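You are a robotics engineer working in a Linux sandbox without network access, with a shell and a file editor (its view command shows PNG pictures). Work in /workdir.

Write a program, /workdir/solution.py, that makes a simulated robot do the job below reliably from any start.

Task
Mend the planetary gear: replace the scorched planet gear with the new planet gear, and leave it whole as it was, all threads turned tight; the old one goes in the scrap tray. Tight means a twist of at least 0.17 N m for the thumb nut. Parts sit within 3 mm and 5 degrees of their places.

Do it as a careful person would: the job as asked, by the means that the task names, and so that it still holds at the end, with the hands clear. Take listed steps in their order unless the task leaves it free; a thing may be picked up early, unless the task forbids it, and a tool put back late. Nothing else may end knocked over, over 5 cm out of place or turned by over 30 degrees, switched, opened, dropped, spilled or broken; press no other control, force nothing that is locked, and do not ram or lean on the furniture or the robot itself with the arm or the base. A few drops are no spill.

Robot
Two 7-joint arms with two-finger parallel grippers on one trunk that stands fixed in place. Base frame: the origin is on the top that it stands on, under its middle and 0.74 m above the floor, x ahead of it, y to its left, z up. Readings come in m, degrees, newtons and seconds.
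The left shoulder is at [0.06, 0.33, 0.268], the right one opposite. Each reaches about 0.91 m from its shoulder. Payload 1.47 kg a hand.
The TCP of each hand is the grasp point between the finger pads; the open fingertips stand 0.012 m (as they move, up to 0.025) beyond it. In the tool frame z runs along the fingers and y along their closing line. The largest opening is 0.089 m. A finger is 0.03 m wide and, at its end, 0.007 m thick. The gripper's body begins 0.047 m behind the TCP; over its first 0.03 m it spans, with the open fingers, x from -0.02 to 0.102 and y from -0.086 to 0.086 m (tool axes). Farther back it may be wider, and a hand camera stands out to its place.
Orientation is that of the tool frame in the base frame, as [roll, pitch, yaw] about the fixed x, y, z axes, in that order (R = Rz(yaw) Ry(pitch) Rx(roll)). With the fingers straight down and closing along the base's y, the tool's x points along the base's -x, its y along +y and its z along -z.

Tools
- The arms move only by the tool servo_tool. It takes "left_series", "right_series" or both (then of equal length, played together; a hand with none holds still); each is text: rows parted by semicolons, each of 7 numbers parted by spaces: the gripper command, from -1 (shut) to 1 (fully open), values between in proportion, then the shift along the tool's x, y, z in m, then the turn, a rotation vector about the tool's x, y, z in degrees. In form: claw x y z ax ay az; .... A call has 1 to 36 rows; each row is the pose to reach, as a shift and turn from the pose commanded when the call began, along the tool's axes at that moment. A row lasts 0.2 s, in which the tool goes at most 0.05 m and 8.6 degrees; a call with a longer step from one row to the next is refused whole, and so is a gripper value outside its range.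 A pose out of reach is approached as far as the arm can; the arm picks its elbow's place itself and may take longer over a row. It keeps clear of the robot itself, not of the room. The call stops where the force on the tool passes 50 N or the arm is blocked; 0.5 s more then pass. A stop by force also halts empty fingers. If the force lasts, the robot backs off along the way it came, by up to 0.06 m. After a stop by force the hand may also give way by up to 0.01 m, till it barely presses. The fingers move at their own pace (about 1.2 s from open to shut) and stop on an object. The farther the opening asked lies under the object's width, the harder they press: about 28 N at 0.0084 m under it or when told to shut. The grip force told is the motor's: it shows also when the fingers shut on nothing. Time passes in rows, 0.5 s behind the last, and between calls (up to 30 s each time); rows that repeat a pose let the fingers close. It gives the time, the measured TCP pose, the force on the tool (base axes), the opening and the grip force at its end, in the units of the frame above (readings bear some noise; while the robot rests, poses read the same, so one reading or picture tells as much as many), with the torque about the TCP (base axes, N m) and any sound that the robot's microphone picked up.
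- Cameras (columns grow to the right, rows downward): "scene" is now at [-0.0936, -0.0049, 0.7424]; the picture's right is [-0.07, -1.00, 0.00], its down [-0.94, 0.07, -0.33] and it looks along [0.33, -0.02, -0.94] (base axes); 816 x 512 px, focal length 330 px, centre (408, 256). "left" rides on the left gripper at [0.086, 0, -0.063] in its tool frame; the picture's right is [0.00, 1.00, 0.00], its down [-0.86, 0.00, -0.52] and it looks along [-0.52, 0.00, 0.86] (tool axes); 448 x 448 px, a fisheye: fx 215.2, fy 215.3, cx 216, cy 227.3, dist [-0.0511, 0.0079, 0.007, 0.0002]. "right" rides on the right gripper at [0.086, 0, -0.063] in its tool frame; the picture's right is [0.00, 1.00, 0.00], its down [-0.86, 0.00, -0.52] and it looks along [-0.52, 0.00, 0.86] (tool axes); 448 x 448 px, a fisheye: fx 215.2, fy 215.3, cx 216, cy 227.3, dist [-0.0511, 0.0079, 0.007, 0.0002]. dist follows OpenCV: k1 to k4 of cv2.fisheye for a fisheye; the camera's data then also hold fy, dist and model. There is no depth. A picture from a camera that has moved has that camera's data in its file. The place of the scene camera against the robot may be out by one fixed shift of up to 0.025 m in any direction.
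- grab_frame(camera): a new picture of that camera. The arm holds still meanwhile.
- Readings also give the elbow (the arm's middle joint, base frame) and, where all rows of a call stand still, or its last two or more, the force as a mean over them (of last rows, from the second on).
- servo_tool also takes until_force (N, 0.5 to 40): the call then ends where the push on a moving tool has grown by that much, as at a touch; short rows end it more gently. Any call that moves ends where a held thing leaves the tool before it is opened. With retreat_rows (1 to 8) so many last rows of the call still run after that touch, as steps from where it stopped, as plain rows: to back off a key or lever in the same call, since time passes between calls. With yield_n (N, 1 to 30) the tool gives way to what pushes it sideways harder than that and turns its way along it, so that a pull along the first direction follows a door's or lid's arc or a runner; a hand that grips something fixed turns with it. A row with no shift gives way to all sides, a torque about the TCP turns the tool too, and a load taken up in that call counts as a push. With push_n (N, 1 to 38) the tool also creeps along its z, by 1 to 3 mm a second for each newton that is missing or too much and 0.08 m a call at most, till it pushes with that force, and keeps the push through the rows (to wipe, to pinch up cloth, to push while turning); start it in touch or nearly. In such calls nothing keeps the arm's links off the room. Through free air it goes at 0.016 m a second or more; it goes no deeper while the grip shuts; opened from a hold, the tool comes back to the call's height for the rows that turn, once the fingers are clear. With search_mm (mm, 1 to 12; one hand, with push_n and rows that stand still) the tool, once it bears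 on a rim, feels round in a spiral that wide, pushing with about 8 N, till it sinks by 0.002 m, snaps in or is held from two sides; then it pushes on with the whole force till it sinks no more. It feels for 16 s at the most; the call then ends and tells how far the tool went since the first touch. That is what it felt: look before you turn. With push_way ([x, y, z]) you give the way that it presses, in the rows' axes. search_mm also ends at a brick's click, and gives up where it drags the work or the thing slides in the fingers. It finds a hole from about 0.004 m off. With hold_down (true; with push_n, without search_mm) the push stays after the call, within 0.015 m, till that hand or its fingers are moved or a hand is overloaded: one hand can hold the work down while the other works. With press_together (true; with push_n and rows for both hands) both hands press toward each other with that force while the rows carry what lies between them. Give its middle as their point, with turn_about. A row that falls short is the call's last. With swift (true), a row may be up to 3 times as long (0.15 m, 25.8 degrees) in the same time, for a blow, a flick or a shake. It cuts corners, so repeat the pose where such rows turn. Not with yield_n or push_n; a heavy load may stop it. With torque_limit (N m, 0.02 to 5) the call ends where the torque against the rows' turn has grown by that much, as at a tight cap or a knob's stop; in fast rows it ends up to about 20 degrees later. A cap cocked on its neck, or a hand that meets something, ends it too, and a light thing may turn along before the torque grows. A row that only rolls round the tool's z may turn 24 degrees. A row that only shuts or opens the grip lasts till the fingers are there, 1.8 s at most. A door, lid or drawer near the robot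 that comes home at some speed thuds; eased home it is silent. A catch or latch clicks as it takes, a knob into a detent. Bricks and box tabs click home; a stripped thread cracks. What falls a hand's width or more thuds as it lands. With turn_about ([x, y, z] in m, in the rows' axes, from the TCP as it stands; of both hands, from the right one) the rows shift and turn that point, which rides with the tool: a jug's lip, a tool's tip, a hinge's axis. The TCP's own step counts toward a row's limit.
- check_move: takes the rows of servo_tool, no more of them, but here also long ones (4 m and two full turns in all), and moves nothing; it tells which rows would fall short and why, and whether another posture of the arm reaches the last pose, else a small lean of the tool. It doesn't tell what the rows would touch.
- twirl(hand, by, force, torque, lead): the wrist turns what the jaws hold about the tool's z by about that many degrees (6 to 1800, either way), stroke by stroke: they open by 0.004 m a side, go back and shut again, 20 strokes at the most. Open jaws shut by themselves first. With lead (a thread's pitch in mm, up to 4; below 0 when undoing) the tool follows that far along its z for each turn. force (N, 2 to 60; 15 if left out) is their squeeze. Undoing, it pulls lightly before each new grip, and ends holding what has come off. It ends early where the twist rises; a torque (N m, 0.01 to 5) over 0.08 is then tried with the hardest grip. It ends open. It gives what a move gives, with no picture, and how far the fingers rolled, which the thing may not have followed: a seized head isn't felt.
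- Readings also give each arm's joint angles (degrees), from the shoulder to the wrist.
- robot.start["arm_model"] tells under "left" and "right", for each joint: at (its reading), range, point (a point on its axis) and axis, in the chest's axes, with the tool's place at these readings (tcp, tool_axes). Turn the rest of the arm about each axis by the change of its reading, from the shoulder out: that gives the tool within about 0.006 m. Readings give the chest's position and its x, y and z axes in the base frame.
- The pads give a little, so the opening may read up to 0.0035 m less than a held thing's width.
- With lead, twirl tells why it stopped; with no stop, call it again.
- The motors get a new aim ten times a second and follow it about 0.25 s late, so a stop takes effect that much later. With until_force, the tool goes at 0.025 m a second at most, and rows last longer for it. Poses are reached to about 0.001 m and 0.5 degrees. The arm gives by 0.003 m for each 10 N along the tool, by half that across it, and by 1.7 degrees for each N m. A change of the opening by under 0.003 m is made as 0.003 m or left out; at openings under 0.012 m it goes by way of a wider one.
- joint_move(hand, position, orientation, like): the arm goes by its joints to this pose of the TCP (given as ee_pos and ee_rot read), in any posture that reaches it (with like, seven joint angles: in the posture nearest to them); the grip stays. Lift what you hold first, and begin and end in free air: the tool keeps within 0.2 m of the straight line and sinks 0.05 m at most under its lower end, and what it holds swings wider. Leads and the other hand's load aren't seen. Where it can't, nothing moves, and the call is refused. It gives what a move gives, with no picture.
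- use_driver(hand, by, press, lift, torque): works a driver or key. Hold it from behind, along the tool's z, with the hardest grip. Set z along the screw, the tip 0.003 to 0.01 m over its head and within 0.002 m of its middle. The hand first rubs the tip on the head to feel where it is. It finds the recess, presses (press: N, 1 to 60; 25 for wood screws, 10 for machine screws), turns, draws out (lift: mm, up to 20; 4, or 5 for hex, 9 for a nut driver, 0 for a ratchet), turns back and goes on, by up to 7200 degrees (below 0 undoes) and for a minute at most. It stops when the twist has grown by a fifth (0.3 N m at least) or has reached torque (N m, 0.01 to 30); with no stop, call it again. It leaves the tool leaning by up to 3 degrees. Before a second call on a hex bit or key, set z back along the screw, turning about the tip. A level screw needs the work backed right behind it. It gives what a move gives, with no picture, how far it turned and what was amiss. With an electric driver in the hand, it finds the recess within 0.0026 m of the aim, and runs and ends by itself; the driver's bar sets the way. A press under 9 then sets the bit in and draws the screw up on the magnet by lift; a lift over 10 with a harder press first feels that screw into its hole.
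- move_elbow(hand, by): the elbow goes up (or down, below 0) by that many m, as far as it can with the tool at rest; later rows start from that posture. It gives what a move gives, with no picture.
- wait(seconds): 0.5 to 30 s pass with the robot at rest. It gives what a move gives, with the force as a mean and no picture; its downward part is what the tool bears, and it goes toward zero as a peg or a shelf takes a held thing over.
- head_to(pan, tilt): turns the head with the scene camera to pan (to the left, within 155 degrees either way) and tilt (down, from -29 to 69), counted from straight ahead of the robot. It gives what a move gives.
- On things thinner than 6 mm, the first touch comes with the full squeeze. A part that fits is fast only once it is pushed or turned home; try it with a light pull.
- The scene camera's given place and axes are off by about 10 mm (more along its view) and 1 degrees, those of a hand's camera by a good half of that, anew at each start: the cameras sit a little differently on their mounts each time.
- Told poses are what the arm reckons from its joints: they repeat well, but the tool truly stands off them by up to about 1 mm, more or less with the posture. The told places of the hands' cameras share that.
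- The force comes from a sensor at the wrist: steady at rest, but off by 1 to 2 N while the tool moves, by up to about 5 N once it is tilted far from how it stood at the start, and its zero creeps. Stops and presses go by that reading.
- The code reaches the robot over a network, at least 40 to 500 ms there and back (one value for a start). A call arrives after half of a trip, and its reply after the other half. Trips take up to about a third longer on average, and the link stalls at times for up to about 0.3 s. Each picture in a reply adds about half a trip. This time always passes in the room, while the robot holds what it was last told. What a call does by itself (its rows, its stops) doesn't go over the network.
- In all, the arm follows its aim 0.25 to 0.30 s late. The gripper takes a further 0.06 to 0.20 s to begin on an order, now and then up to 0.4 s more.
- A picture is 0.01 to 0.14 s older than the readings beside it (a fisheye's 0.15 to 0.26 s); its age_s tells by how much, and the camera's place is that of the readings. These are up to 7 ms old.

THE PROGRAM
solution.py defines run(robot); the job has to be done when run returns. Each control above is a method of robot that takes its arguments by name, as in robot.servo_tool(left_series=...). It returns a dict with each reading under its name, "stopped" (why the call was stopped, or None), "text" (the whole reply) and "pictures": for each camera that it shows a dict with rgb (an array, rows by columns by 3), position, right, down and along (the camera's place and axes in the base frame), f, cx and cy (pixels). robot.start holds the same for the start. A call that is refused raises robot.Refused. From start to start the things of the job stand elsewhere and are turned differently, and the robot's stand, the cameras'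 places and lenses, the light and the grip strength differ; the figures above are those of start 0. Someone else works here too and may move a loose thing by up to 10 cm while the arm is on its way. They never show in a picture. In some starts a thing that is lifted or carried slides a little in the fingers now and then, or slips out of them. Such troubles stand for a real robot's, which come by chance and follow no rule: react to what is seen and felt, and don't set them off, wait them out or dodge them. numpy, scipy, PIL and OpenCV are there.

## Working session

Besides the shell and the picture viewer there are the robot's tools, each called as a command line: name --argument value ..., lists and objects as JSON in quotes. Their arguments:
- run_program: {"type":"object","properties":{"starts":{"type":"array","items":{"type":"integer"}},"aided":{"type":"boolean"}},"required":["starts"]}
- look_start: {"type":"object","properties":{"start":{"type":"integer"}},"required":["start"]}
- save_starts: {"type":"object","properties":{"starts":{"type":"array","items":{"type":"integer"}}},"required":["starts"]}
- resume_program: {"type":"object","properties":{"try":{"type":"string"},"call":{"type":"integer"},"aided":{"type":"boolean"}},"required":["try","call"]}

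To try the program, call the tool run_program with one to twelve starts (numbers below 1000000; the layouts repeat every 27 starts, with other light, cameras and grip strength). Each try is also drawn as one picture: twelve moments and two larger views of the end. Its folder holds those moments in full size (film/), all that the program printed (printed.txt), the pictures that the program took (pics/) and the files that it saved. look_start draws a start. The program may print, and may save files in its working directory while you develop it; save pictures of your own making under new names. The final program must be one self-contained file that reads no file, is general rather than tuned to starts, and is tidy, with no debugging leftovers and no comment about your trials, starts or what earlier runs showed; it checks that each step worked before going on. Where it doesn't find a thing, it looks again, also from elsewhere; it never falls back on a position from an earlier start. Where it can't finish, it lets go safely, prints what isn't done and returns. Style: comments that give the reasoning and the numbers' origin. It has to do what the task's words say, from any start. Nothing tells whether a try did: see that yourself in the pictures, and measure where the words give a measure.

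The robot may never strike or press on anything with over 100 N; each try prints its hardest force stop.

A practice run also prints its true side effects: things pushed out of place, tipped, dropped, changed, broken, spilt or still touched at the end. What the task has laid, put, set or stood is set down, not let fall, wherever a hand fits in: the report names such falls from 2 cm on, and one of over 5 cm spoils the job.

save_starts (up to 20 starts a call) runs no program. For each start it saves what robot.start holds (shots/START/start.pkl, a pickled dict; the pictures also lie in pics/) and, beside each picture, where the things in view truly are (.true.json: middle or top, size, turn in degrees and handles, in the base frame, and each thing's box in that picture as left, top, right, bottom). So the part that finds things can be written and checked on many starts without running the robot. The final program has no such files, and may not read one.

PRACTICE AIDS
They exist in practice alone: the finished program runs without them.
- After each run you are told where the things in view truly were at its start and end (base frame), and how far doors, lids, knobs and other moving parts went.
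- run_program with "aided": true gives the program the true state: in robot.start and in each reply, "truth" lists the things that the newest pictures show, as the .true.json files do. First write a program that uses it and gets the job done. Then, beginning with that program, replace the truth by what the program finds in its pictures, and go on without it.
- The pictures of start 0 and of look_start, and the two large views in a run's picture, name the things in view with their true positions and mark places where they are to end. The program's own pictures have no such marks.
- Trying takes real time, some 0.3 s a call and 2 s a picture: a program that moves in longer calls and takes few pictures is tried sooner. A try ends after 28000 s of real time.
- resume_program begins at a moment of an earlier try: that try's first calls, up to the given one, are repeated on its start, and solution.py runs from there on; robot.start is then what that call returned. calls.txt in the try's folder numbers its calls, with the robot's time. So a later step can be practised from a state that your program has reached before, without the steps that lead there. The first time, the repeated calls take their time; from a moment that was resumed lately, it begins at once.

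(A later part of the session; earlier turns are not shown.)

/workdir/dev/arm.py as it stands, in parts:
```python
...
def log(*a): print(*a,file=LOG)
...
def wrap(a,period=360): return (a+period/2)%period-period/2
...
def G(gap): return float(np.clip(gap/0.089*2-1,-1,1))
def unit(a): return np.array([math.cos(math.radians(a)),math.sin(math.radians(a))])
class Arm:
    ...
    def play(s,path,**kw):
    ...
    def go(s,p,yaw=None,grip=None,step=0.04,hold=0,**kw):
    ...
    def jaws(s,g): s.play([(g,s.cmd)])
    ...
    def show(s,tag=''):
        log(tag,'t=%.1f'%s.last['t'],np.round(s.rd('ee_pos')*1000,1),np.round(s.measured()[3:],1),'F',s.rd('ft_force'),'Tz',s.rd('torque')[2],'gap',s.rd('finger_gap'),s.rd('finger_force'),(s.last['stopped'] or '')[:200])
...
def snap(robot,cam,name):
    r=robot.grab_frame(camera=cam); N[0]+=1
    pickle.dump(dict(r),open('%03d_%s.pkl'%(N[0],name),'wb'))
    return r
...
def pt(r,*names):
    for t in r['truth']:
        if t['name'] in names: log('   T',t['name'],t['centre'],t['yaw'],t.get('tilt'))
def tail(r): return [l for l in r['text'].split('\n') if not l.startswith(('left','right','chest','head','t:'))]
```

```bash
cd /workdir; python3 - <<'E'
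import pickle
L=pickle.load(open('runs/013_start19/reach.pkl','rb'));R=pickle.load(open('runs/013_start6/reach.pkl','rb'))
for nm,res,ks in (('L',L,[(0.2,0.35),(0.2,0.3),(0.1,0.2),(0.15,0.2),(0.05,0.15),(0.0,0.2)]),('R',R,[(0.25,0.35),(0.25,0.3),(0.2,0.3),(0.1,0.2),(0.0,0.2)])):
  for k in ks:
    for a in (-45,45):
        print(nm,k,a,res[(*k,a)].split('short:')[-1][:260])
E
```

```text
L (0.2, 0.35) -45  row 2, 3 (row 2: joint 2, 4 at its end (1 is at the shoulder); short by 0.051 m and 0.0 degrees; another posture of the arm reaches the last pose)
L (0.2, 0.35) 45  row 2, 3 (row 2: joint 2, 4 at its end (1 is at the shoulder); short by 0.051 m and 0.0 degrees; another posture of the arm reaches the last pose)
L (0.2, 0.3) -45  row 2, 3 (row 2: joint 2, 4 at its end (1 is at the shoulder); short by 0.049 m and 0.0 degrees; another posture of the arm reaches the last pose)
L (0.2, 0.3) 45  row 2, 3 (row 2: joint 2, 4 at its end (1 is at the shoulder); short by 0.048 m and 0.0 degrees; another posture of the arm reaches the last pose)
L (0.1, 0.2) -45  row 2, 3 (row 2: joint 2, 4 at its end (1 is at the shoulder); short by 0.058 m and 0.0 degrees; another posture of the arm reaches the last pose)
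L (0.1, 0.2) 45  row 1, 2, 3 (row 1: the arm would meet the robot's body; short by 0.016 m and 3.0 degrees; another posture of the arm reaches the last pose)
L (0.15, 0.2) -45  row 2 (row 2: joint 2, 4 at its end (1 is at the shoulder); short by 0.021 m and 0.0 degrees; another posture of the arm reaches the last pose)
L (0.15, 0.2) 45  row 2 (row 2: joint 2, 4 at its end (1 is at the shoulder); short by 0.021 m and 0.0 degrees; another posture of the arm reaches the last pose)
L (0.05, 0.15) -45 every row is in reach
L (0.05, 0.15) 45  row 2 (row 2: the arm would meet the robot's body; short by 0.01 m and 0.0 degrees; another posture of the arm reaches the last pose)
L (0.0, 0.2) -45  row 1, 2, 3 (row 1: the arm would meet the robot's body; short by 0.017 m and 3.0 degrees; another posture of the arm reaches the last pose)
L (0.0, 0.2) 45  row 1, 2, 3 (row 1: the arm would meet the robot's body; short by 0.018 m and 3.0 degrees; another posture of the arm reaches the last pose)
R (0.25, 0.35) -45  row 1, 2, 3, 4 (row 1: the arm would meet the other arm; short by 0.122 m and 15.0 degrees; another posture of the arm reaches the last pose)
R (0.25, 0.35) 45  row 1, 2, 3, 4 (row 1: the arm would meet the other arm; short by 0.111 m and 13.0 degrees; another posture of the arm reaches the last pose)
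R (0.25, 0.3) -45  row 1, 4 (row 1: the arm would meet the other arm; short by 0.041 m and 6.0 degrees; another posture of the arm reaches the last pose)
R (0.25, 0.3) 45 every row is in reach
R (0.2, 0.3) -45  row 1, 2, 3, 4 (row 1: the arm would meet the other arm; short by 0.083 m and 12.0 degrees; another posture of the arm reaches the last pose)
R (0.2, 0.3) 45  row 1, 2, 3, 4 (row 1: the arm would meet the other arm; short by 0.082 m and 12.0 degrees; another posture of the arm reaches the last pose)
R (0.1, 0.2) -45 every row is in reach
R (0.1, 0.2) 45  row 1, 2, 3 (row 1: the arm would meet the other arm; short by 0.006 m and 1.0 degrees; another posture of the arm reaches the last pose)
R (0.0, 0.2) -45  row 1, 2, 3 (row 1: the arm would meet the other arm; short by 0.008 m and 1.0 degrees; another posture of the arm reaches the last pose)
R (0.0, 0.2) 45  row 1, 2, 3 (row 1: the arm would meet the other arm; short by 0.017 m and 3.0 degrees; another posture of the arm reaches the last pose)
```

```bash
cd /workdir; cat dev/arm.py > solution.py; cat >> solution.py <<'E'
def run(robot):
    s=robot.start
    c=np.array([0.155,0.035]); gy=0
    A=Arm(robot,'left'); H='left'; A.cmd[3]=wrap(A.cmd[3]); A.grip=G(0.04)
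    studs=[c+0.045*unit(gy+k*120) for k in range(3)]; st=studs[2]
    A.go([*c,0.135],0); A.show('back')
    sp=np.array([0.221,-0.125]); yaw=wrap(-88-(gy+250-60),20)
    A.go([*sp,0.125],yaw); A.show('sp'); snap(robot,H,'spare'); A.go([*sp,0.07]); snap(robot,H,'spare')
    A.go([*sp,0.0422],step=0.005); A.jaws(-1); A.show('new'); A.go([*sp,0.06]); snap(robot,H,'new_held'); A.go([*sp,0.125])
    A.go([*st,0.125],60); A.go([*st,0.102]); pt(snap(robot,H,'new_above'),'planet gear')
    for off,ph in (((0,0),0),((0.001,0),0),((0,0.002),0),((0,0),3),((0,0),-5),((0,0),9)):
        A.go([*(st+off),0.086],60+ph)
        A.go([*(st+off),0.05],step=0.003,until_force=4); A.show('insert %s %s'%(off,ph))
        if A.cmd[2]>0.06 and ph==0:
            A.play([(-1,A.cmd)]*2,push_n=6,search_mm=4); A.show('search'); log(tail(A.last))
        elif A.cmd[2]>0.06:
            q=A.cmd.copy()
            A.play([(-1,q+[0,0,0,a,0,0]) for a in (3,6,9,6,3,0,-3,-6,-9,-6,-3,0)],push_n=3); A.show('wiggle'); log(tail(A.last))
        pt(snap(robot,H,'new_in'),'planet gear','sun gear','ring gear')
        A.go([*A.cmd[:2],0.086],step=0.005)
    r=A.last
E
```

```text
(no output)
```

resume_program --try "012_start19" --call 155 --aided true

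```text
start 19: the program ran to its end; ended at 428 s after 41 calls; force stops 0; side effects: pg planet2 is still touched; picture: runs/014_start19/film.png
truly, at the start (base frame, m): ring gear middle [0.155, 0.035, 0.022], turned 0.0 degrees; planet gear middle [0.2, 0.035, 0.026], turned 10.0 degrees; planet gear middle [0.133, 0.074, 0.026], turned 130.0 degrees; planet gear middle [0.221, -0.125, 0.012], turned -88.0 degrees; sun gear middle [0.155, 0.035, 0.045], turned 0.0 degrees; planet carrier middle [0.166, 0.035, 0.049], turned -90.0 degrees; thumb nut middle [0.2, 0.035, 0.056], turned -90.0 degrees; thumb nut middle [0.133, 0.074, 0.056], turned -90.0 degrees; thumb nut middle [0.132, -0.004, 0.056], turned -90.0 degrees; hand wheel middle [0.155, 0.035, 0.078], turned 0.0 degrees; scorched planet gear middle [0.132, -0.004, 0.026], turned -110.0 degrees; scrap top [0.04, -0.17, 0.004], turned -65.0 degrees; leaflet middle [0.454, 0.001, 0.133], turned -104.0 degrees
truly, at the end (base frame, m): ring gear middle [0.155, 0.034, 0.022], turned -4.0 degrees; bronze bush middle [0.2, 0.035, 0.026], turned -91.0 degrees; planet gear middle [0.2, 0.035, 0.026], turned -5.0 degrees; bronze bush middle [0.132, 0.074, 0.026], turned -91.0 degrees; planet gear middle [0.132, 0.074, 0.026], turned 117.0 degrees; bronze bush middle [0.132, -0.004, 0.026], turned -81.0 degrees; planet gear middle [0.133, -0.005, 0.056], turned -21.0 degrees; sun gear middle [0.155, 0.035, 0.045], turned 14.0 degrees; planet carrier middle [0.231, 0.25, 0.01], turned -90.0 degrees; thumb nut middle [0.18, 0.16, 0.011], turned -32.0 degrees; thumb nut middle [0.3, 0.12, 0.011], turned -26.0 degrees; hand wheel middle [0.12, 0.16, 0.014], turned 0.0 degrees; scorched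 planet gear middle [0.04, -0.17, 0.016], turned -170.0 degrees; scrap top [0.04, -0.17, 0.004], turned -65.0 degrees; scrap tray middle [0.04, -0.17, 0.012], turned -65.0 degrees; leaflet middle [0.454, 0.001, 0.133], turned -104.0 degrees
```

```bash
cd /workdir; d=$(ls -d runs/* | tail -1); echo $d; cat $d/log.txt | sed 's/the force on the tool changed by as much as was asked.*/TOUCH/' | grep -v "0.133, 0.074\|\[0.2, 0.035" | cut -c1-330; tail -1 $d/calls.txt
```

```text
runs/014_start19
back t=367.1 [154.8  35.3 134. ] [ 0.2 -0.2 -0.2] F [-0.1  0.2  0. ] Tz -0.01 gap 0.0395 0.1 
sp t=368.7 [ 221.7 -126.2  124.6] [ 1.8 -0.1  0.2] F [0.3 0.3 0.3] Tz -0.01 gap 0.0395 0.1 
new t=373.0 [ 220.2 -124.7   42.1] [1.8 0.1 0. ] F [-0.2  0.2  0.3] Tz -0.01 gap 0.0241 27.8 
   T planet gear [0.132, -0.004, 0.072] -30.0 0
insert (0, 0) 0 t=381.6 [132.6  -4.3  55.8] [59.8  0.   0.1] F [0.  0.5 0.9] Tz 0.0 gap 0.0241 28.5 stopped in row 12 (left hand): TOUCH
   T ring gear [0.155, 0.035, 0.022] 0.0 0
   T planet gear [0.133, -0.004, 0.026] -30.0 0
   T sun gear [0.155, 0.035, 0.045] 0.0 0
insert (0.001, 0) 0 t=386.0 [133.1  -4.4  78.4] [60.3 -0.   0.1] F [-0.1  0.  -0.5] Tz -0.01 gap 0.0241 27.8 stopped in row 5 (left hand): TOUCH
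search t=393.5 [131.9  -3.1  55.8] [60.1 -0.8 -0.4] F [-0.2 -0.1  0.6] Tz -0.01 gap 0.0241 28.3 stopped in row 2 (left hand): it sank and bears again, or is held from two sides; the commanded pose is now the measured one
['the left tool went since the first touch: [-0.0012, 0.0014, -0.0002]', 'stopped in row 2 (left hand): it sank and bears again, or is held from two sides; the commanded pose is now the measured one']
   T ring gear [0.155, 0.035, 0.022] 0.0 0
   T planet gear [0.132, -0.003, 0.026] -30.0 0
   T sun gear [0.155, 0.035, 0.045] -1.0 0
insert (0, 0.002) 0 t=398.7 [132.1  -3.1  67.2] [60.1 -0.8 -0.4] F [-0.6 -2.6 -0.2] Tz -0.01 gap 0.0241 28.1 stopped in row 9 (left hand): TOUCH
search t=404.6 [132.1  -4.8  56.7] [59.9  0.2  0.4] F [0. 0. 1.] Tz 0.0 gap 0.0241 27.7 stopped in row 2 (left hand): it sank and bears again, or is held from two sides; the commanded pose is now the measured one
['the left tool went since the first touch: [0.0001, -0.001, -0.0095]', 'stopped in row 2 (left hand): it sank and bears again, or is held from two sides; the commanded pose is now the measured one']
   T ring gear [0.155, 0.035, 0.022] 0.0 0
   T planet gear [0.132, -0.004, 0.027] -30.0 5
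   T sun gear [0.155, 0.035, 0.045] 0.0 0
insert (0, 0) 3 t=410.1 [132.3  -4.8  56.2] [63.1 -0.1 -0.3] F [-0.2  0.5  1. ] Tz 0.0 gap 0.0241 27.6 stopped in row 12 (left hand): TOUCH
   T ring gear [0.156, 0.034, 0.022] 0.0 0
   T planet gear [0.133, -0.004, 0.027] -27.0 4
   T sun gear [0.155, 0.035, 0.045] -1.0 0
insert (0, 0) -5 t=415.0 [132.8  -3.9  72.6] [54.7  0.   0.3] F [-0.3  0.3 -0.2] Tz -0.01 gap 0.0241 28.0 stopped in row 7 (left hand): TOUCH
wiggle t=418.0 [132.6  -3.8  60.2] [54.9  0.  -0. ] F [-0.5  0.4  0. ] Tz -0.02 gap 0.0241 27.6 
[]
   T ring gear [0.156, 0.034, 0.022] -3.0 0
   T planet gear [0.132, 0.074, 0.026] 122.0 0
   T planet gear [0.133, -0.004, 0.031] -35.0 3
   T sun gear [0.155, 0.035, 0.045] 7.0 0
insert (0, 0) 9 t=422.9 [133.   -4.   69.5] [68.9 -0.1 -0. ] F [0.1 0.5 0.5] Tz 0.01 gap 0.0241 28.1 stopped in row 8 (left hand): TOUCH
wiggle t=425.9 [132.5  -4.   59.3] [68.8  0.   0. ] F [-0.8  0.8  0. ] Tz -0.02 gap 0.0241 27.9 
[]
   T ring gear [0.155, 0.034, 0.022] -4.0 0
   T planet gear [0.132, 0.074, 0.026] 116.0 0
   T planet gear [0.132, -0.004, 0.03] -21.0 3
   T sun gear [0.155, 0.035, 0.045] 14.0 0
196 427.7 s servo_tool
```

```bash
cd /workdir; ls . dev runs; tail -3 runs/014_start19/calls.txt; sed -n '160,170p' runs/014_start19/calls.txt | tr '\n' ';'; ls runs/014_start19 runs/012_start6 | tr '\n' ' '
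```

```text
.:
dev
pics
runs
shots
solution.py
start0
tool_over.py

dev:
arm.py
base.py
mont.py
reachshow.py

runs:
003_start4
004_start19
005_start19
006_start19
007_start19
008_start19
009_start19
010_start19
011_start0
011_start10
011_start5
012_start12
012_start19
012_start4
012_start6
013_start19
013_start6
014_start19
194 425.9 s servo_tool
195 425.9 s grab_frame
196 427.7 s servo_tool
160 369.8 s grab_frame;161 371.6 s servo_tool;162 373.0 s servo_tool;163 373.8 s servo_tool;164 373.8 s grab_frame;165 374.8 s servo_tool;166 377.1 s servo_tool;167 377.8 s servo_tool;168 377.9 s grab_frame;169 378.7 s servo_tool;170 381.6 s servo_tool;runs/012_start6: 001_scene.pkl 002_high.pkl 003_cal.pkl 004_cal.pkl 005_cal.pkl 006_wheel_held.pkl 007_hand wheel_low.pkl 008_hand wheel_parked.pkl 009_nut_above.pkl 010_nut_held.pkl 011_thumb nut_low.pkl 012_thumb nut_parked.pkl 013_nut_above.pkl 014_nut_held.pkl 015_thumb nut_low.pkl 016_thumb nut_parked.pkl 017_nut_above.pkl 018_nut_held.pkl 019_thumb nut_low.pkl 020_thumb nut_parked.pkl 021_carrier_above.pkl 022_carrier_held.pkl 023_planet carrier_low.pkl 024_planet carrier_parked.pkl 025_old_above.pkl 026_old_above.pkl 027_old_held.pkl 028_old_held.pkl 029_tray.pkl 030_scorched planet gear_low.pkl 031_scorched planet gear_parked.pkl 032_scene.pkl 033_spare.pkl 034_spare.pkl 035_new_held.pkl 036_new_above.pkl 037_new_in.pkl calls.txt film film.png log.txt pics printed.txt solution.py  runs/014_start19: 001_spare.pkl 002_spare.pkl 003_new_held.pkl 004_new_above.pkl 005_new_in.pkl 006_new_in.pkl 007_new_in.pkl 008_new_in.pkl 009_new_in.pkl 010_new_in.pkl calls.txt film film.png log.txt pics printed.txt solution.py 
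```

```bash
cd /workdir; ls; ls dev runs; cat dev/base.py; cat dev/arm.py
```

```text
dev
pics
runs
shots
solution.py
start0
tool_over.py
dev:
arm.py
base.py
mont.py
reachshow.py

runs:
003_start4
004_start19
005_start19
006_start19
007_start19
008_start19
009_start19
010_start19
011_start0
011_start10
011_start5
012_start12
012_start19
012_start4
012_start6
013_start19
013_start6
014_start19
import numpy as np, cv2, pickle, math
from scipy.spatial.transform import Rotation as Rot

def rotm(rpy): return Rot.from_euler('xyz', rpy, degrees=True).as_matrix()
def down(yaw):
    """tool pointing down, its x (camera side) along azimuth yaw"""
    c,s=math.cos(math.radians(yaw)),math.sin(math.radians(yaw))
    return np.array([[c,s,0],[s,-c,0],[0,0,-1.]])
def rpy(R): return Rot.from_matrix(R).as_euler('xyz',degrees=True).tolist()

class Arm:
    def __init__(s, robot, hand):
        s.robot, s.hand = robot, hand
        s.last = robot.start
        s.grip = 1.0
    @property
    def p(s): return np.array(s.last[s.hand+'_ee_pos'])
    @property
    def R(s): return rotm(s.last[s.hand+'_ee_rot'])
    def rd(s,k): return s.last[s.hand+'_'+k]
    def servo(s, rows, **kw):
        txt='; '.join(' '.join('%.5f'%v for v in r) for r in rows)
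        s.last=s.robot.servo_tool(**{s.hand+'_series':txt}, **kw)
        return s.last
    def goto(s,p,R=None,grip=None,step=0.04,astep=8,hold=0,**kw):
        if grip is not None: s.grip=grip
        R=s.R if R is None else R
        while True:
            d=s.R.T@(np.array(p)-s.p); rv=Rot.from_matrix(s.R.T@R).as_rotvec(degrees=True)
            n=max(1,math.ceil(np.linalg.norm(d)/step),math.ceil(np.linalg.norm(rv)/astep))
            m=min(n,36-hold)
            rows=[[s.grip,*(d*k/n),*(rv*k/n)] for k in range(1,m+1)]
            rows+=[rows[-1]]*hold
            r=s.servo(rows,**kw)
            if m==n or r['stopped']: return r
    def show(s,tag=''):
        print(tag,'t=%.1f'%s.last['t'],s.rd('ee_pos'),s.rd('ee_rot'),'F',s.rd('ft_force'),'T',s.rd('torque'),'gap',s.rd('finger_gap'),s.rd('finger_force'),'q',s.rd('joint angles'),s.last['stopped'])
def snap(robot,cam,name):
    r=robot.grab_frame(camera=cam)
    pickle.dump({k:v for k,v in r.items()},open(name+'.pkl','wb'))
    cv2.imwrite(name+'.png',r['pictures'][cam]['rgb'][...,::-1])
    return r
def truth(r,name): return [t for t in r['truth'] if t['name']==name]

def fk(model,q):
    T=np.eye(4); pts=[]; axs=[]
    for pt,ax,a,q0 in zip(model['point'],model['axis'],q,model['at']):
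        pt=np.array(pt); ax=np.array(ax)/np.linalg.norm(ax)
        pts.append(T[:3,:3]@pt+T[:3,3]); axs.append(T[:3,:3]@ax)
        R=Rot.from_rotvec(ax*math.radians(a-q0)).as_matrix()
        S=np.eye(4); S[:3,:3]=R; S[:3,3]=pt-R@pt
        T=T@S
    up=np.array([0,0,0.268])
    return T[:3,:3]@np.array(model['tcp'])+T[:3,3]+up, T[:3,:3]@np.array(model['tool_axes']).T, np.array(pts)+up, np.array(axs)
class Cam:
    def __init__(s,pic):
        s.pic=pic; s.p=np.array(pic['position'],float); s.R=np.array([pic['right'],pic['down'],pic['along']],float).T
        s.fish=pic.get('model')=='fisheye'; s.f=np.array([pic['f'],pic.get('fy',pic['f'])]); s.c=np.array([pic['cx'],pic['cy']]); s.k=np.array(pic.get('dist',[0,0,0,0]))
    def proj(s,P):
        q=(np.asarray(P,float)-s.p)@s.R
        if not s.fish: return q[...,:2]/q[...,2:]*s.f+s.c
        r=np.hypot(q[...,0],q[...,1])+1e-12; t=np.arctan2(r,q[...,2]); t2=t*t
        td=t*(1+t2*(s.k[0]+t2*(s.k[1]+t2*(s.k[2]+t2*s.k[3]))))
        return q[...,:2]*(td/r)[...,None]*s.f+s.c
    def ray(s,uv):
        m=(np.asarray(uv,float)-s.c)/s.f
        if not s.fish:
            d=np.concatenate([m,np.ones_like(m[...,:1])],-1)
        else:
            td=np.hypot(m[...,0],m[...,1])+1e-12; t=td.copy()
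            for _ in range(12):
                t2=t*t; t=td/(1+t2*(s.k[0]+t2*(s.k[1]+t2*(s.k[2]+t2*s.k[3]))))
            d=np.concatenate([m*(np.sin(t)/td)[...,None],np.cos(t)[...,None]],-1)
        d=d@s.R.T
        return d/np.linalg.norm(d,axis=-1,keepdims=True)
    def onz(s,uv,z):
        d=s.ray(uv); return s.p+d*((z-s.p[2])/d[...,2])[...,None]
def tri(obs):
    A=np.zeros((3,3));b=np.zeros(3)
    for c,uv in obs:
        d=c.ray(uv); M=np.eye(3)-np.outer(d,d); A+=M;b+=M@c.p
    return np.linalg.solve(A,b)
def G(gap): return gap/0.089*2-1
def pt(r,*names):
    for t in r['truth']:
        if t['name'] in names: print('   T',t['name'],t['centre'],t['yaw'],t.get('tilt'),t.get('foot_top_z'))
def tail(r): 
    ls=r['text'].split('\n')
    return [l for l in ls if not (l.startswith(('left_','right_','chest','head','t:')))]
import math, pickle
import numpy as np, cv2
from scipy.spatial.transform import Rotation as Rot
LOG=open('log.txt','w',buffering=1)
def log(*a): print(*a,file=LOG)
FLIP=np.diag([1.,-1,-1])
BASE={'left':np.array([0.06,0.33]),'right':np.array([0.06,-0.33])}
def wrap(a,period=360): return (a+period/2)%period-period/2
def axes(ang): return FLIP@Rot.from_euler('ZYX',[-ang[0],ang[1],ang[2]],degrees=True).as_matrix()
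def G(gap): return float(np.clip(gap/0.089*2-1,-1,1))
def unit(a): return np.array([math.cos(math.radians(a)),math.sin(math.radians(a))])
class Arm:
    def __init__(s,robot,hand):
        s.robot,s.hand=robot,hand; s.last=robot.start; s.grip=1.0
        s.cmd=np.array([0,0,0,180. if hand=='right' else -180.,0,0]); s.sync()
    def rd(s,k): return np.array(s.last[s.hand+'_'+k])
    def measured(s):
        R=Rot.from_euler('xyz',s.rd('ee_rot'),degrees=True).as_matrix()
        a=Rot.from_matrix(FLIP@R).as_euler('ZYX',degrees=True)
        return np.array([*s.rd('ee_pos'),s.cmd[3]+wrap(-a[0]-s.cmd[3]),a[1],a[2]])
    def sync(s): s.cmd=s.measured(); s.n=1
    def az(s,p): 
        d=np.array(p[:2])-BASE[s.hand]; return math.degrees(math.atan2(d[1],d[0]))
    def text(s,path):
        R0=axes(s.cmd[3:]); rows=[]
        for g,q in path:
            rows.append(' '.join('%.5f'%v for v in (g,*(R0.T@(q[:3]-s.cmd[:3])),*Rot.from_matrix(R0.T@axes(q[3:])).as_rotvec(degrees=True))))
        return {s.hand+'_series':'; '.join(rows)}
    def play(s,path,**kw):
        s.last=s.robot.servo_tool(**s.text(path),**kw)
        s.grip=path[-1][0]
        if s.last['stopped'] or 'push_n' in kw: s.sync()
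        else:
            s.cmd=np.array(path[-1][1],float)
            if np.linalg.norm(s.rd('ft_force'))<1.5:
                s.n+=1; s.cmd+=(s.measured()-s.cmd)/s.n
        return s.last['stopped']
    def go(s,p,yaw=None,grip=None,step=0.04,hold=0,**kw):
        goal=np.array([*p,s.cmd[3] if yaw is None else yaw,0,0]); g=s.grip if grip is None else grip
        while True:
            d=goal-s.cmd
            n=max(1,math.ceil(np.linalg.norm(d[:3])/step),math.ceil(np.linalg.norm(d[3:])/8))
            m=min(n,20 if abs(d[3])>160 else 36-hold)
            path=[(g,s.cmd+d*k/n) for k in range(1,m+1)]
            st=s.play(path+path[-1:]*hold,**kw)
            if st or m==n: return st
    def jaws(s,g): s.play([(g,s.cmd)])
    def swing(s,p,yaw):
        az=s.az(p); sg=1 if s.hand=='right' else -1
        s.last=s.robot.joint_move(hand=s.hand,position=list(map(float,p)),orientation=[180,0,wrap(yaw)],like=[sg*az,-25,0,115,0,80,sg*(az-yaw)])
        s.cmd=np.array([*p,yaw,0,0.]); s.n=4
    def show(s,tag=''):
        log(tag,'t=%.1f'%s.last['t'],np.round(s.rd('ee_pos')*1000,1),np.round(s.measured()[3:],1),'F',s.rd('ft_force'),'Tz',s.rd('torque')[2],'gap',s.rd('finger_gap'),s.rd('finger_force'),(s.last['stopped'] or '')[:200])
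N=[0]
def snap(robot,cam,name):
    r=robot.grab_frame(camera=cam); N[0]+=1
    pickle.dump(dict(r),open('%03d_%s.pkl'%(N[0],name),'wb'))
    return r
def truth(r,name): return [t for t in r['truth'] if t['name']==name]
def pt(r,*names):
    for t in r['truth']:
        if t['name'] in names: log('   T',t['name'],t['centre'],t['yaw'],t.get('tilt'))
def tail(r): return [l for l in r['text'].split('\n') if not l.startswith(('left','right','chest','head','t:'))]
```

```bash
cd /workdir; cat runs/012_start19/solution.py | sed -n '/^def run/,$p'; ls runs/012_start19 runs/014_start19; cat solution.py | sed -n '/^def run/,$p'
```

```text
def run(robot):
    s=robot.start
    c=np.array(truth(s,'ring gear')[0]['centre'][:2]); gy=truth(s,'ring gear')[0]['yaw']
    arms={h:Arm(robot,h) for h in ('left','right')}
    for h,sg in (('left',1),('right',-1)):
        a=arms[h]; a.go([*a.cmd[:2],0.37]); a.swing([*(BASE[h]+0.42*unit(sg*55)),0.38],sg*55-sg*150); a.show('park'); log(a.rd('joint angles'))
    a.last=robot.head_to(pan=0,tilt=69)
    r=snap(robot,'scene','scene')
    tray=np.array([t for t in r['truth'] if t['name']=='scrap'][0]['top'][:2])
    spare=[t for t in truth(r,'planet gear') if t['centre'][2]<0.02][0]
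    A=arms['right' if gy!=0 else 'left']; H=A.hand
    A.last=r
    A.swing([c[0]+0.05,c[1],0.36],0); A.show('ready'); log(A.rd('joint angles'))
    A.go([*c,0.2],0); snap(robot,H,'high')
    for yaw in (-70,70,0):
        A.go([*c,0.135],yaw); snap(robot,H,'cal')
    side=-1 if gy!=0 else 1
    if gy!=0: spots=[c+[0.135,-0.13],c+[0.135,-0.07],c+[0.135,-0.01],c+[0.135,0.05],c+[0.06,-0.16]]
    else: spots=[np.array(v) for v in ((0.12,0.16),(0.18,0.16),(0.24,0.16),(0.30,0.12),(0.22,0.25))]
    def setdown(xy,z,gap,name):
        A.go([*xy,A.cmd[2]]); A.go([*xy,z+0.01]); snap(robot,H,name+'_low')
        A.go([*xy,z-0.005],step=0.002,until_force=2); A.show('set '+name)
        A.jaws(G(gap)); A.go([*xy,z+0.04]); pt(snap(robot,H,name+'_parked'),name); A.go([*xy,0.125])
    # wheel
    A.go([*c,0.125],grip=G(0.055)); A.go([*c,0.099],step=0.01); A.jaws(-1); A.show('wheel')
    A.go([*c,0.125],step=0.005); A.show('lifted'); snap(robot,H,'wheel_held')
    setdown(spots[0],0.035,0.055,'hand wheel')
    studs=[c+0.045*unit(gy+k*120) for k in range(3)]
    OPEN=G(0.031); Z=0.0775
    def rolls(g,q,by):
        n=math.ceil(abs(by)/23.9); return [(g,q+[0,0,0,by*k/n,0,0]) for k in range(1,n+1)]
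    up=np.array([0,0,1e-3,0,0,0]); SW=143
    for k,st in enumerate(studs):
        A.go([*st,0.125],-SW/2,grip=OPEN); snap(robot,H,'nut_above'); A.go([*st,Z],step=0.02)
        path=[]; q=A.cmd.copy()
        for i in range(25):
            q=np.array([*st,Z+i*SW/360e3,-SW/2,0,0]); e=q+[0,0,0,SW,0,0]
            path+=[(-1,q)]+rolls(-1,q,SW)+[(-1,e+3*up)]*2
            stop=A.play(path); A.show('undo %d'%i)
            if stop or A.rd('ft_force')[2]>-1.5: break
            e=e+up*SW/360
            path=[(-1,e),(OPEN,e)]+rolls(OPEN,e,-SW)
        A.go([*st,0.10],step=0.005); A.show('off'); pt(snap(robot,H,'nut_held'),'thumb nut')
        A.go([*st,0.125],0)
        setdown(spots[1+k],0.039,0.035,'thumb nut')
    A.go([*c,0.125],0,grip=G(0.04)); snap(robot,H,'carrier_above'); A.go([*c,0.072],step=0.01); A.jaws(-1); A.show('carrier')
    A.go([*c,0.085],step=0.003); A.show('up'); A.go([*c,0.118],step=0.005); A.show('up'); pt(snap(robot,H,'carrier_held'),'planet carrier','sun gear')
    setdown(spots[4],0.033,0.04,'planet carrier')
    st=studs[2]
    A.go([*st,0.125],60,grip=G(0.034)); snap(robot,H,'old_above'); A.go([*st,0.09]); snap(robot,H,'old_above'); A.go([*st,0.0562],step=0.005,until_force=5); A.show('old'); A.jaws(-1); A.show('old')
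    A.go([*st,0.07],step=0.003); A.show('up'); A.go([*st,0.10],step=0.005); A.show('up'); pt(snap(robot,H,'old_held'),'scorched planet gear')
    A.go([*st,0.125]); snap(robot,H,'old_held')
    A.go([*tray,0.125],0); A.show('tray'); snap(robot,H,'tray')
    setdown(tray,0.046,0.035,'scorched planet gear')
    r=snap(robot,'scene','scene')
    spare=[t for t in truth(r,'planet gear') if t['centre'][2]<0.02][0]; sp=np.array(spare['centre'][:2])
    yaw=wrap(spare['yaw']-(gy+250-60),20)
    A.go([*sp,0.125],yaw,grip=G(0.04)); snap(robot,H,'spare'); A.go([*sp,0.07]); snap(robot,H,'spare')
    A.go([*sp,0.0422],step=0.005); A.jaws(-1); A.show('new'); A.go([*sp,0.06]); snap(robot,H,'new_held'); A.go([*sp,0.125])
    A.go([*st,0.125],60); A.go([*st,0.102]); pt(snap(robot,H,'new_above'),'planet gear')
    A.go([*st,0.05],step=0.002,until_force=4); A.show('insert'); pt(snap(robot,H,'new_in'),'planet gear','sun gear','ring gear')
runs/012_start19:
001_scene.pkl
002_high.pkl
003_cal.pkl
004_cal.pkl
005_cal.pkl
006_wheel_held.pkl
007_hand wheel_low.pkl
008_hand wheel_parked.pkl
009_nut_above.pkl
010_nut_held.pkl
011_thumb nut_low.pkl
012_thumb nut_parked.pkl
013_nut_above.pkl
014_nut_held.pkl
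015_thumb nut_low.pkl
016_thumb nut_parked.pkl
017_nut_above.pkl
018_nut_held.pkl
019_thumb nut_low.pkl
020_thumb nut_parked.pkl
021_carrier_above.pkl
022_carrier_held.pkl
023_planet carrier_low.pkl
024_planet carrier_parked.pkl
025_old_above.pkl
026_old_above.pkl
027_old_held.pkl
028_old_held.pkl
029_tray.pkl
030_scorched planet gear_low.pkl
031_scorched planet gear_parked.pkl
032_scene.pkl
033_spare.pkl
034_spare.pkl
035_new_held.pkl
036_new_above.pkl
037_new_in.pkl
calls.txt
film
film.png
log.txt
pics
printed.txt
solution.py

runs/014_start19:
001_spare.pkl
002_spare.pkl
003_new_held.pkl
004_new_above.pkl
005_new_in.pkl
006_new_in.pkl
007_new_in.pkl
008_new_in.pkl
009_new_in.pkl
010_new_in.pkl
calls.txt
film
film.png
log.txt
pics
printed.txt
solution.py
def run(robot):
    s=robot.start
    c=np.array([0.155,0.035]); gy=0
    A=Arm(robot,'left'); H='left'; A.cmd[3]=wrap(A.cmd[3]); A.grip=G(0.04)
    studs=[c+0.045*unit(gy+k*120) for k in range(3)]; st=studs[2]
    A.go([*c,0.135],0); A.show('back')
    sp=np.array([0.221,-0.125]); yaw=wrap(-88-(gy+250-60),20)
    A.go([*sp,0.125],yaw); A.show('sp'); snap(robot,H,'spare'); A.go([*sp,0.07]); snap(robot,H,'spare')
    A.go([*sp,0.0422],step=0.005); A.jaws(-1); A.show('new'); A.go([*sp,0.06]); snap(robot,H,'new_held'); A.go([*sp,0.125])
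    A.go([*st,0.125],60); A.go([*st,0.102]); pt(snap(robot,H,'new_above'),'planet gear')
    for off,ph in (((0,0),0),((0.001,0),0),((0,0.002),0),((0,0),3),((0,0),-5),((0,0),9)):
        A.go([*(st+off),0.086],60+ph)
        A.go([*(st+off),0.05],step=0.003,until_force=4); A.show('insert %s %s'%(off,ph))
        if A.cmd[2]>0.06 and ph==0:
            A.play([(-1,A.cmd)]*2,push_n=6,search_mm=4); A.show('search'); log(tail(A.last))
        elif A.cmd[2]>0.06:
            q=A.cmd.copy()
            A.play([(-1,q+[0,0,0,a,0,0]) for a in (3,6,9,6,3,0,-3,-6,-9,-6,-3,0)],push_n=3); A.show('wiggle'); log(tail(A.last))
        pt(snap(robot,H,'new_in'),'planet gear','sun gear','ring gear')
        A.go([*A.cmd[:2],0.086],step=0.005)
    r=A.last
```

```bash
cd /workdir; cat dev/mont.py; cat tool_over.py | head -30; python - <<'E'
import pickle,cv2,glob,os
os.makedirs('/tmp/v',exist_ok=True)
for d in ['012_start19','012_start6','012_start4','012_start12','014_start19']:
    for f in sorted(glob.glob(f'runs/{d}/*.pkl')):
        r=pickle.load(open(f,'rb'))
        for k,p in r['pictures'].items():
            cv2.imwrite(f'/tmp/v/{d}_{os.path.basename(f)[:3]}.png',p['rgb'][...,::-1])
r=pickle.load(open('runs/012_start19/003_cal.pkl','rb'))
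print(r.keys()); 
for k,p in r['pictures'].items(): print({a:b for a,b in p.items() if a!='rgb'})
for t in r['truth']: print(t)
E
python dev/mont.py /tmp/m.png 1 3 /tmp/v/012_start19_00{2,3,4,5,6,9}.png
```

```text
import sys,cv2,numpy as np
# mont.py out scale cols file[:x0,y0,x1,y1] ...
out,sc,cols=sys.argv[1],float(sys.argv[2]),int(sys.argv[3])
ims=[]
for a in sys.argv[4:]:
    f,*c=a.split(':')
    im=cv2.imread(f)
    if c:
        x0,y0,x1,y1=map(int,c[0].split(','));im=im[y0:y1,x0:x1]
    ims.append(cv2.resize(im,None,fx=sc,fy=sc,interpolation=cv2.INTER_CUBIC if sc>1 else cv2.INTER_AREA))
H=max(i.shape[0] for i in ims);W=max(i.shape[1] for i in ims)
ims=[np.pad(i,((0,H-i.shape[0]),(0,W-i.shape[1]),(0,0))) for i in ims]
while len(ims)%cols: ims.append(np.zeros_like(ims[0]))
cv2.imwrite(out,np.vstack([np.hstack(ims[i:i+cols]) for i in range(0,len(ims),cols)]))
import json,pickle,cv2,numpy as np
ims=[]
for s in range(27):
    t=json.load(open(f'shots/{s}/pics/000_scene.true.json'))['things']
    st=pickle.load(open(f'shots/{s}/start.pkl','rb'))
    print('---',s,st['left_ee_pos'],st['right_ee_pos'],st['head pan, tilt'],st['pictures']['scene']['position'],st['pictures']['scene']['f'])
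    for x in t:
        print('   ',x['name'],x.get('centre',x.get('top')),x['size'],x['yaw'])
    im=cv2.imread(f'shots/{s}/pics/000_scene.png')
    ims.append(im[130:400,230:600])
rows=[np.hstack(ims[i:i+5]+[np.zeros_like(ims[0])]*(5-len(ims[i:i+5]))) for i in range(0,27,5)]
cv2.imwrite('pics/over.png',np.vstack(rows))
dict_keys(['stopped', 'text', 'taken', 'truth', 'pictures'])
{'position': array([ 0.1842, -0.0445,  0.197 ]), 'right': array([-0.9391, -0.3435, -0.0014]), 'down': array([-0.2941,  0.802 ,  0.5199]), 'along': array([-0.1775,  0.4886, -0.8543]), 'f': 215.2, 'cx': 216.0, 'cy': 227.3, 'fy': 215.3, 'dist': array([-0.0511,  0.0079,  0.007 ,  0.0002]), 'model': 'fisheye', 'age_s': 0.2}
{'name': 'ring gear', 'centre': [0.155, 0.035, 0.022], 'size': [0.157, 0.158, 0.016], 'yaw': 0.0, 'tilt': 0, 'foot_top_z': [0.014, 0.03]}
{'name': 'planet gear', 'centre': [0.2, 0.035, 0.026], 'size': [0.05, 0.049, 0.024], 'yaw': 10.0, 'tilt': 0, 'foot_top_z': [0.014, 0.038]}
{'name': 'planet gear', 'centre': [0.133, 0.074, 0.026], 'size': [0.05, 0.049, 0.024], 'yaw': 130.0, 'tilt': 0, 'foot_top_z': [0.014, 0.038]}
{'name': 'planet gear', 'centre': [0.221, -0.125, 0.012], 'size': [0.05, 0.049, 0.024], 'yaw': -88.0, 'tilt': 0, 'foot_top_z': [0.0, 0.024]}
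{'name': 'sun gear', 'centre': [0.155, 0.035, 0.045], 'size': [0.05, 0.049, 0.062], 'yaw': 0.0, 'tilt': 0, 'foot_top_z': [0.014, 0.076]}
{'name': 'planet carrier', 'centre': [0.166, 0.035, 0.049], 'size': [0.1, 0.09, 0.02], 'yaw': -90.0, 'tilt': 0, 'foot_top_z': [0.039, 0.059]}
{'name': 'thumb nut', 'centre': [0.2, 0.035, 0.056], 'size': [0.023, 0.023, 0.022], 'yaw': -90.0, 'tilt': 0, 'foot_top_z': [0.045, 0.067]}
{'name': 'thumb nut', 'centre': [0.133, 0.074, 0.056], 'size': [0.023, 0.023, 0.022], 'yaw': -90.0, 'tilt': 0, 'foot_top_z': [0.045, 0.067]}
{'name': 'thumb nut', 'centre': [0.132, -0.004, 0.056], 'size': [0.023, 0.023, 0.022], 'yaw': -90.0, 'tilt': 0, 'foot_top_z': [0.045, 0.067]}
{'name': 'hand wheel', 'centre': [0.155, 0.035, 0.078], 'size': [0.039, 0.039, 0.027], 'yaw': 0.0, 'tilt': 0, 'foot_top_z': [0.064, 0.091]}
{'name': 'scorched planet gear', 'centre': [0.132, -0.004, 0.026], 'size': [0.05, 0.049, 0.024], 'yaw': -110.0, 'tilt': 0, 'foot_top_z': [0.014, 0.038]}
{'name': 'scrap', 'top': [0.04, -0.17, 0.004], 'size': [0.114, 0.089], 'yaw': -65.0}
{'name': 'scrap tray', 'centre': [0.04, -0.17, 0.012], 'size': [0.12, 0.095, 0.024], 'yaw': -65.0, 'tilt': 0, 'foot_top_z': [0.0, 0.024]}
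{'name': 'leaflet', 'centre': [0.454, 0.001, 0.133], 'size': [0.42, 0.193, 0.265], 'yaw': -104.0, 'tilt': 0, 'foot_top_z': [0.0, 0.265]}
{'name': 'leaflet', 'centre': [0.418, -0.935, 0.133], 'size': [0.42, 0.193, 0.265], 'yaw': -90.0, 'tilt': 0, 'foot_top_z': [0.0, 0.265]}
{'name': 'gripper plate', 'centre': [0.115, -0.74, 0.024], 'size': [0.168, 0.082, 0.047], 'yaw': -86.0, 'tilt': 0, 'foot_top_z': [0.0, 0.047]}
```

View /tmp/m.png

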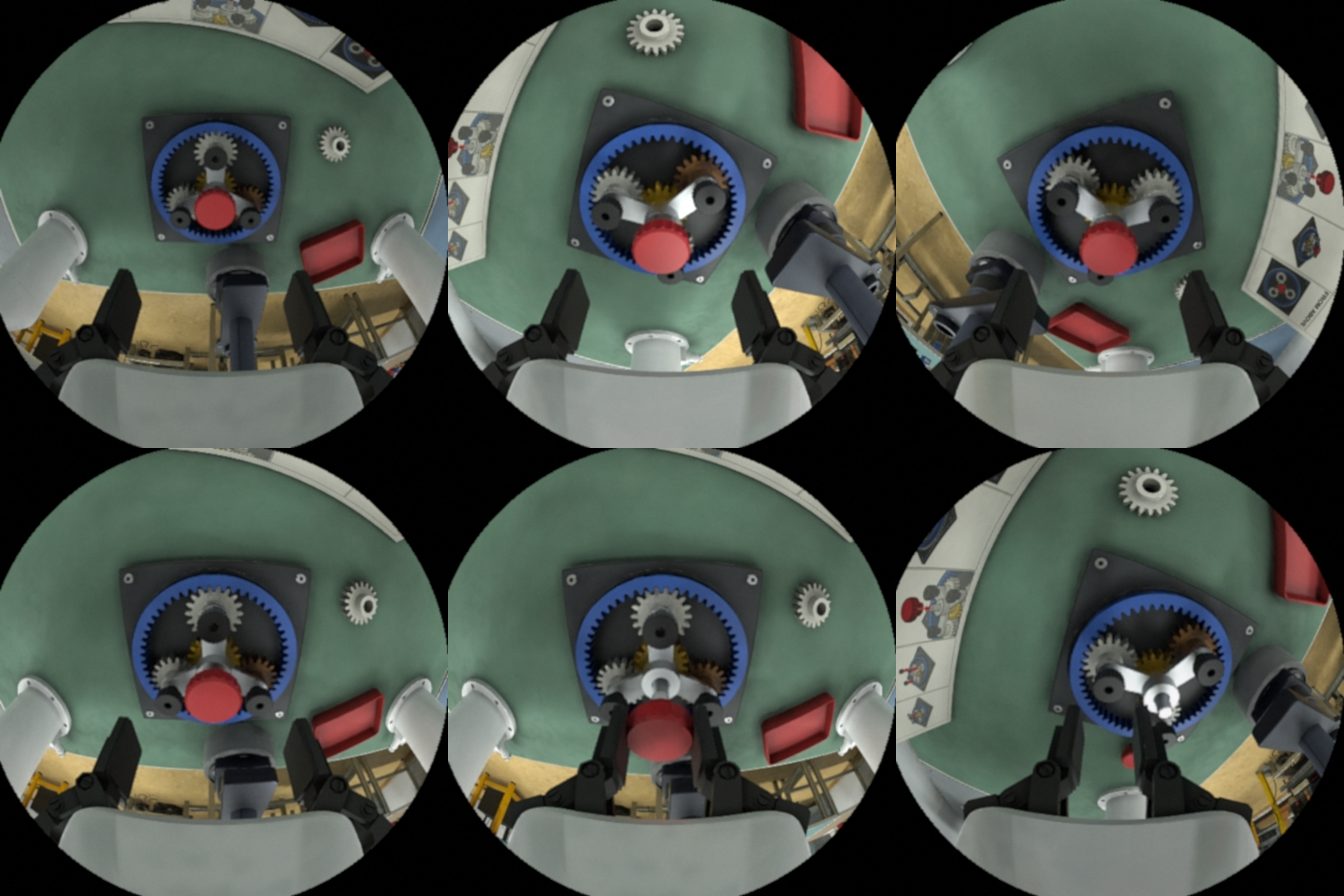

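```bash
cd /workdir; python dev/mont.py /tmp/m.png 1.4 4 $(for i in 007 008 010 011 012 020 021 022 023 024 025 026; do echo /tmp/v/012_start19_$i.png:104,120,328,370; done)
```

```text
(no output)
```

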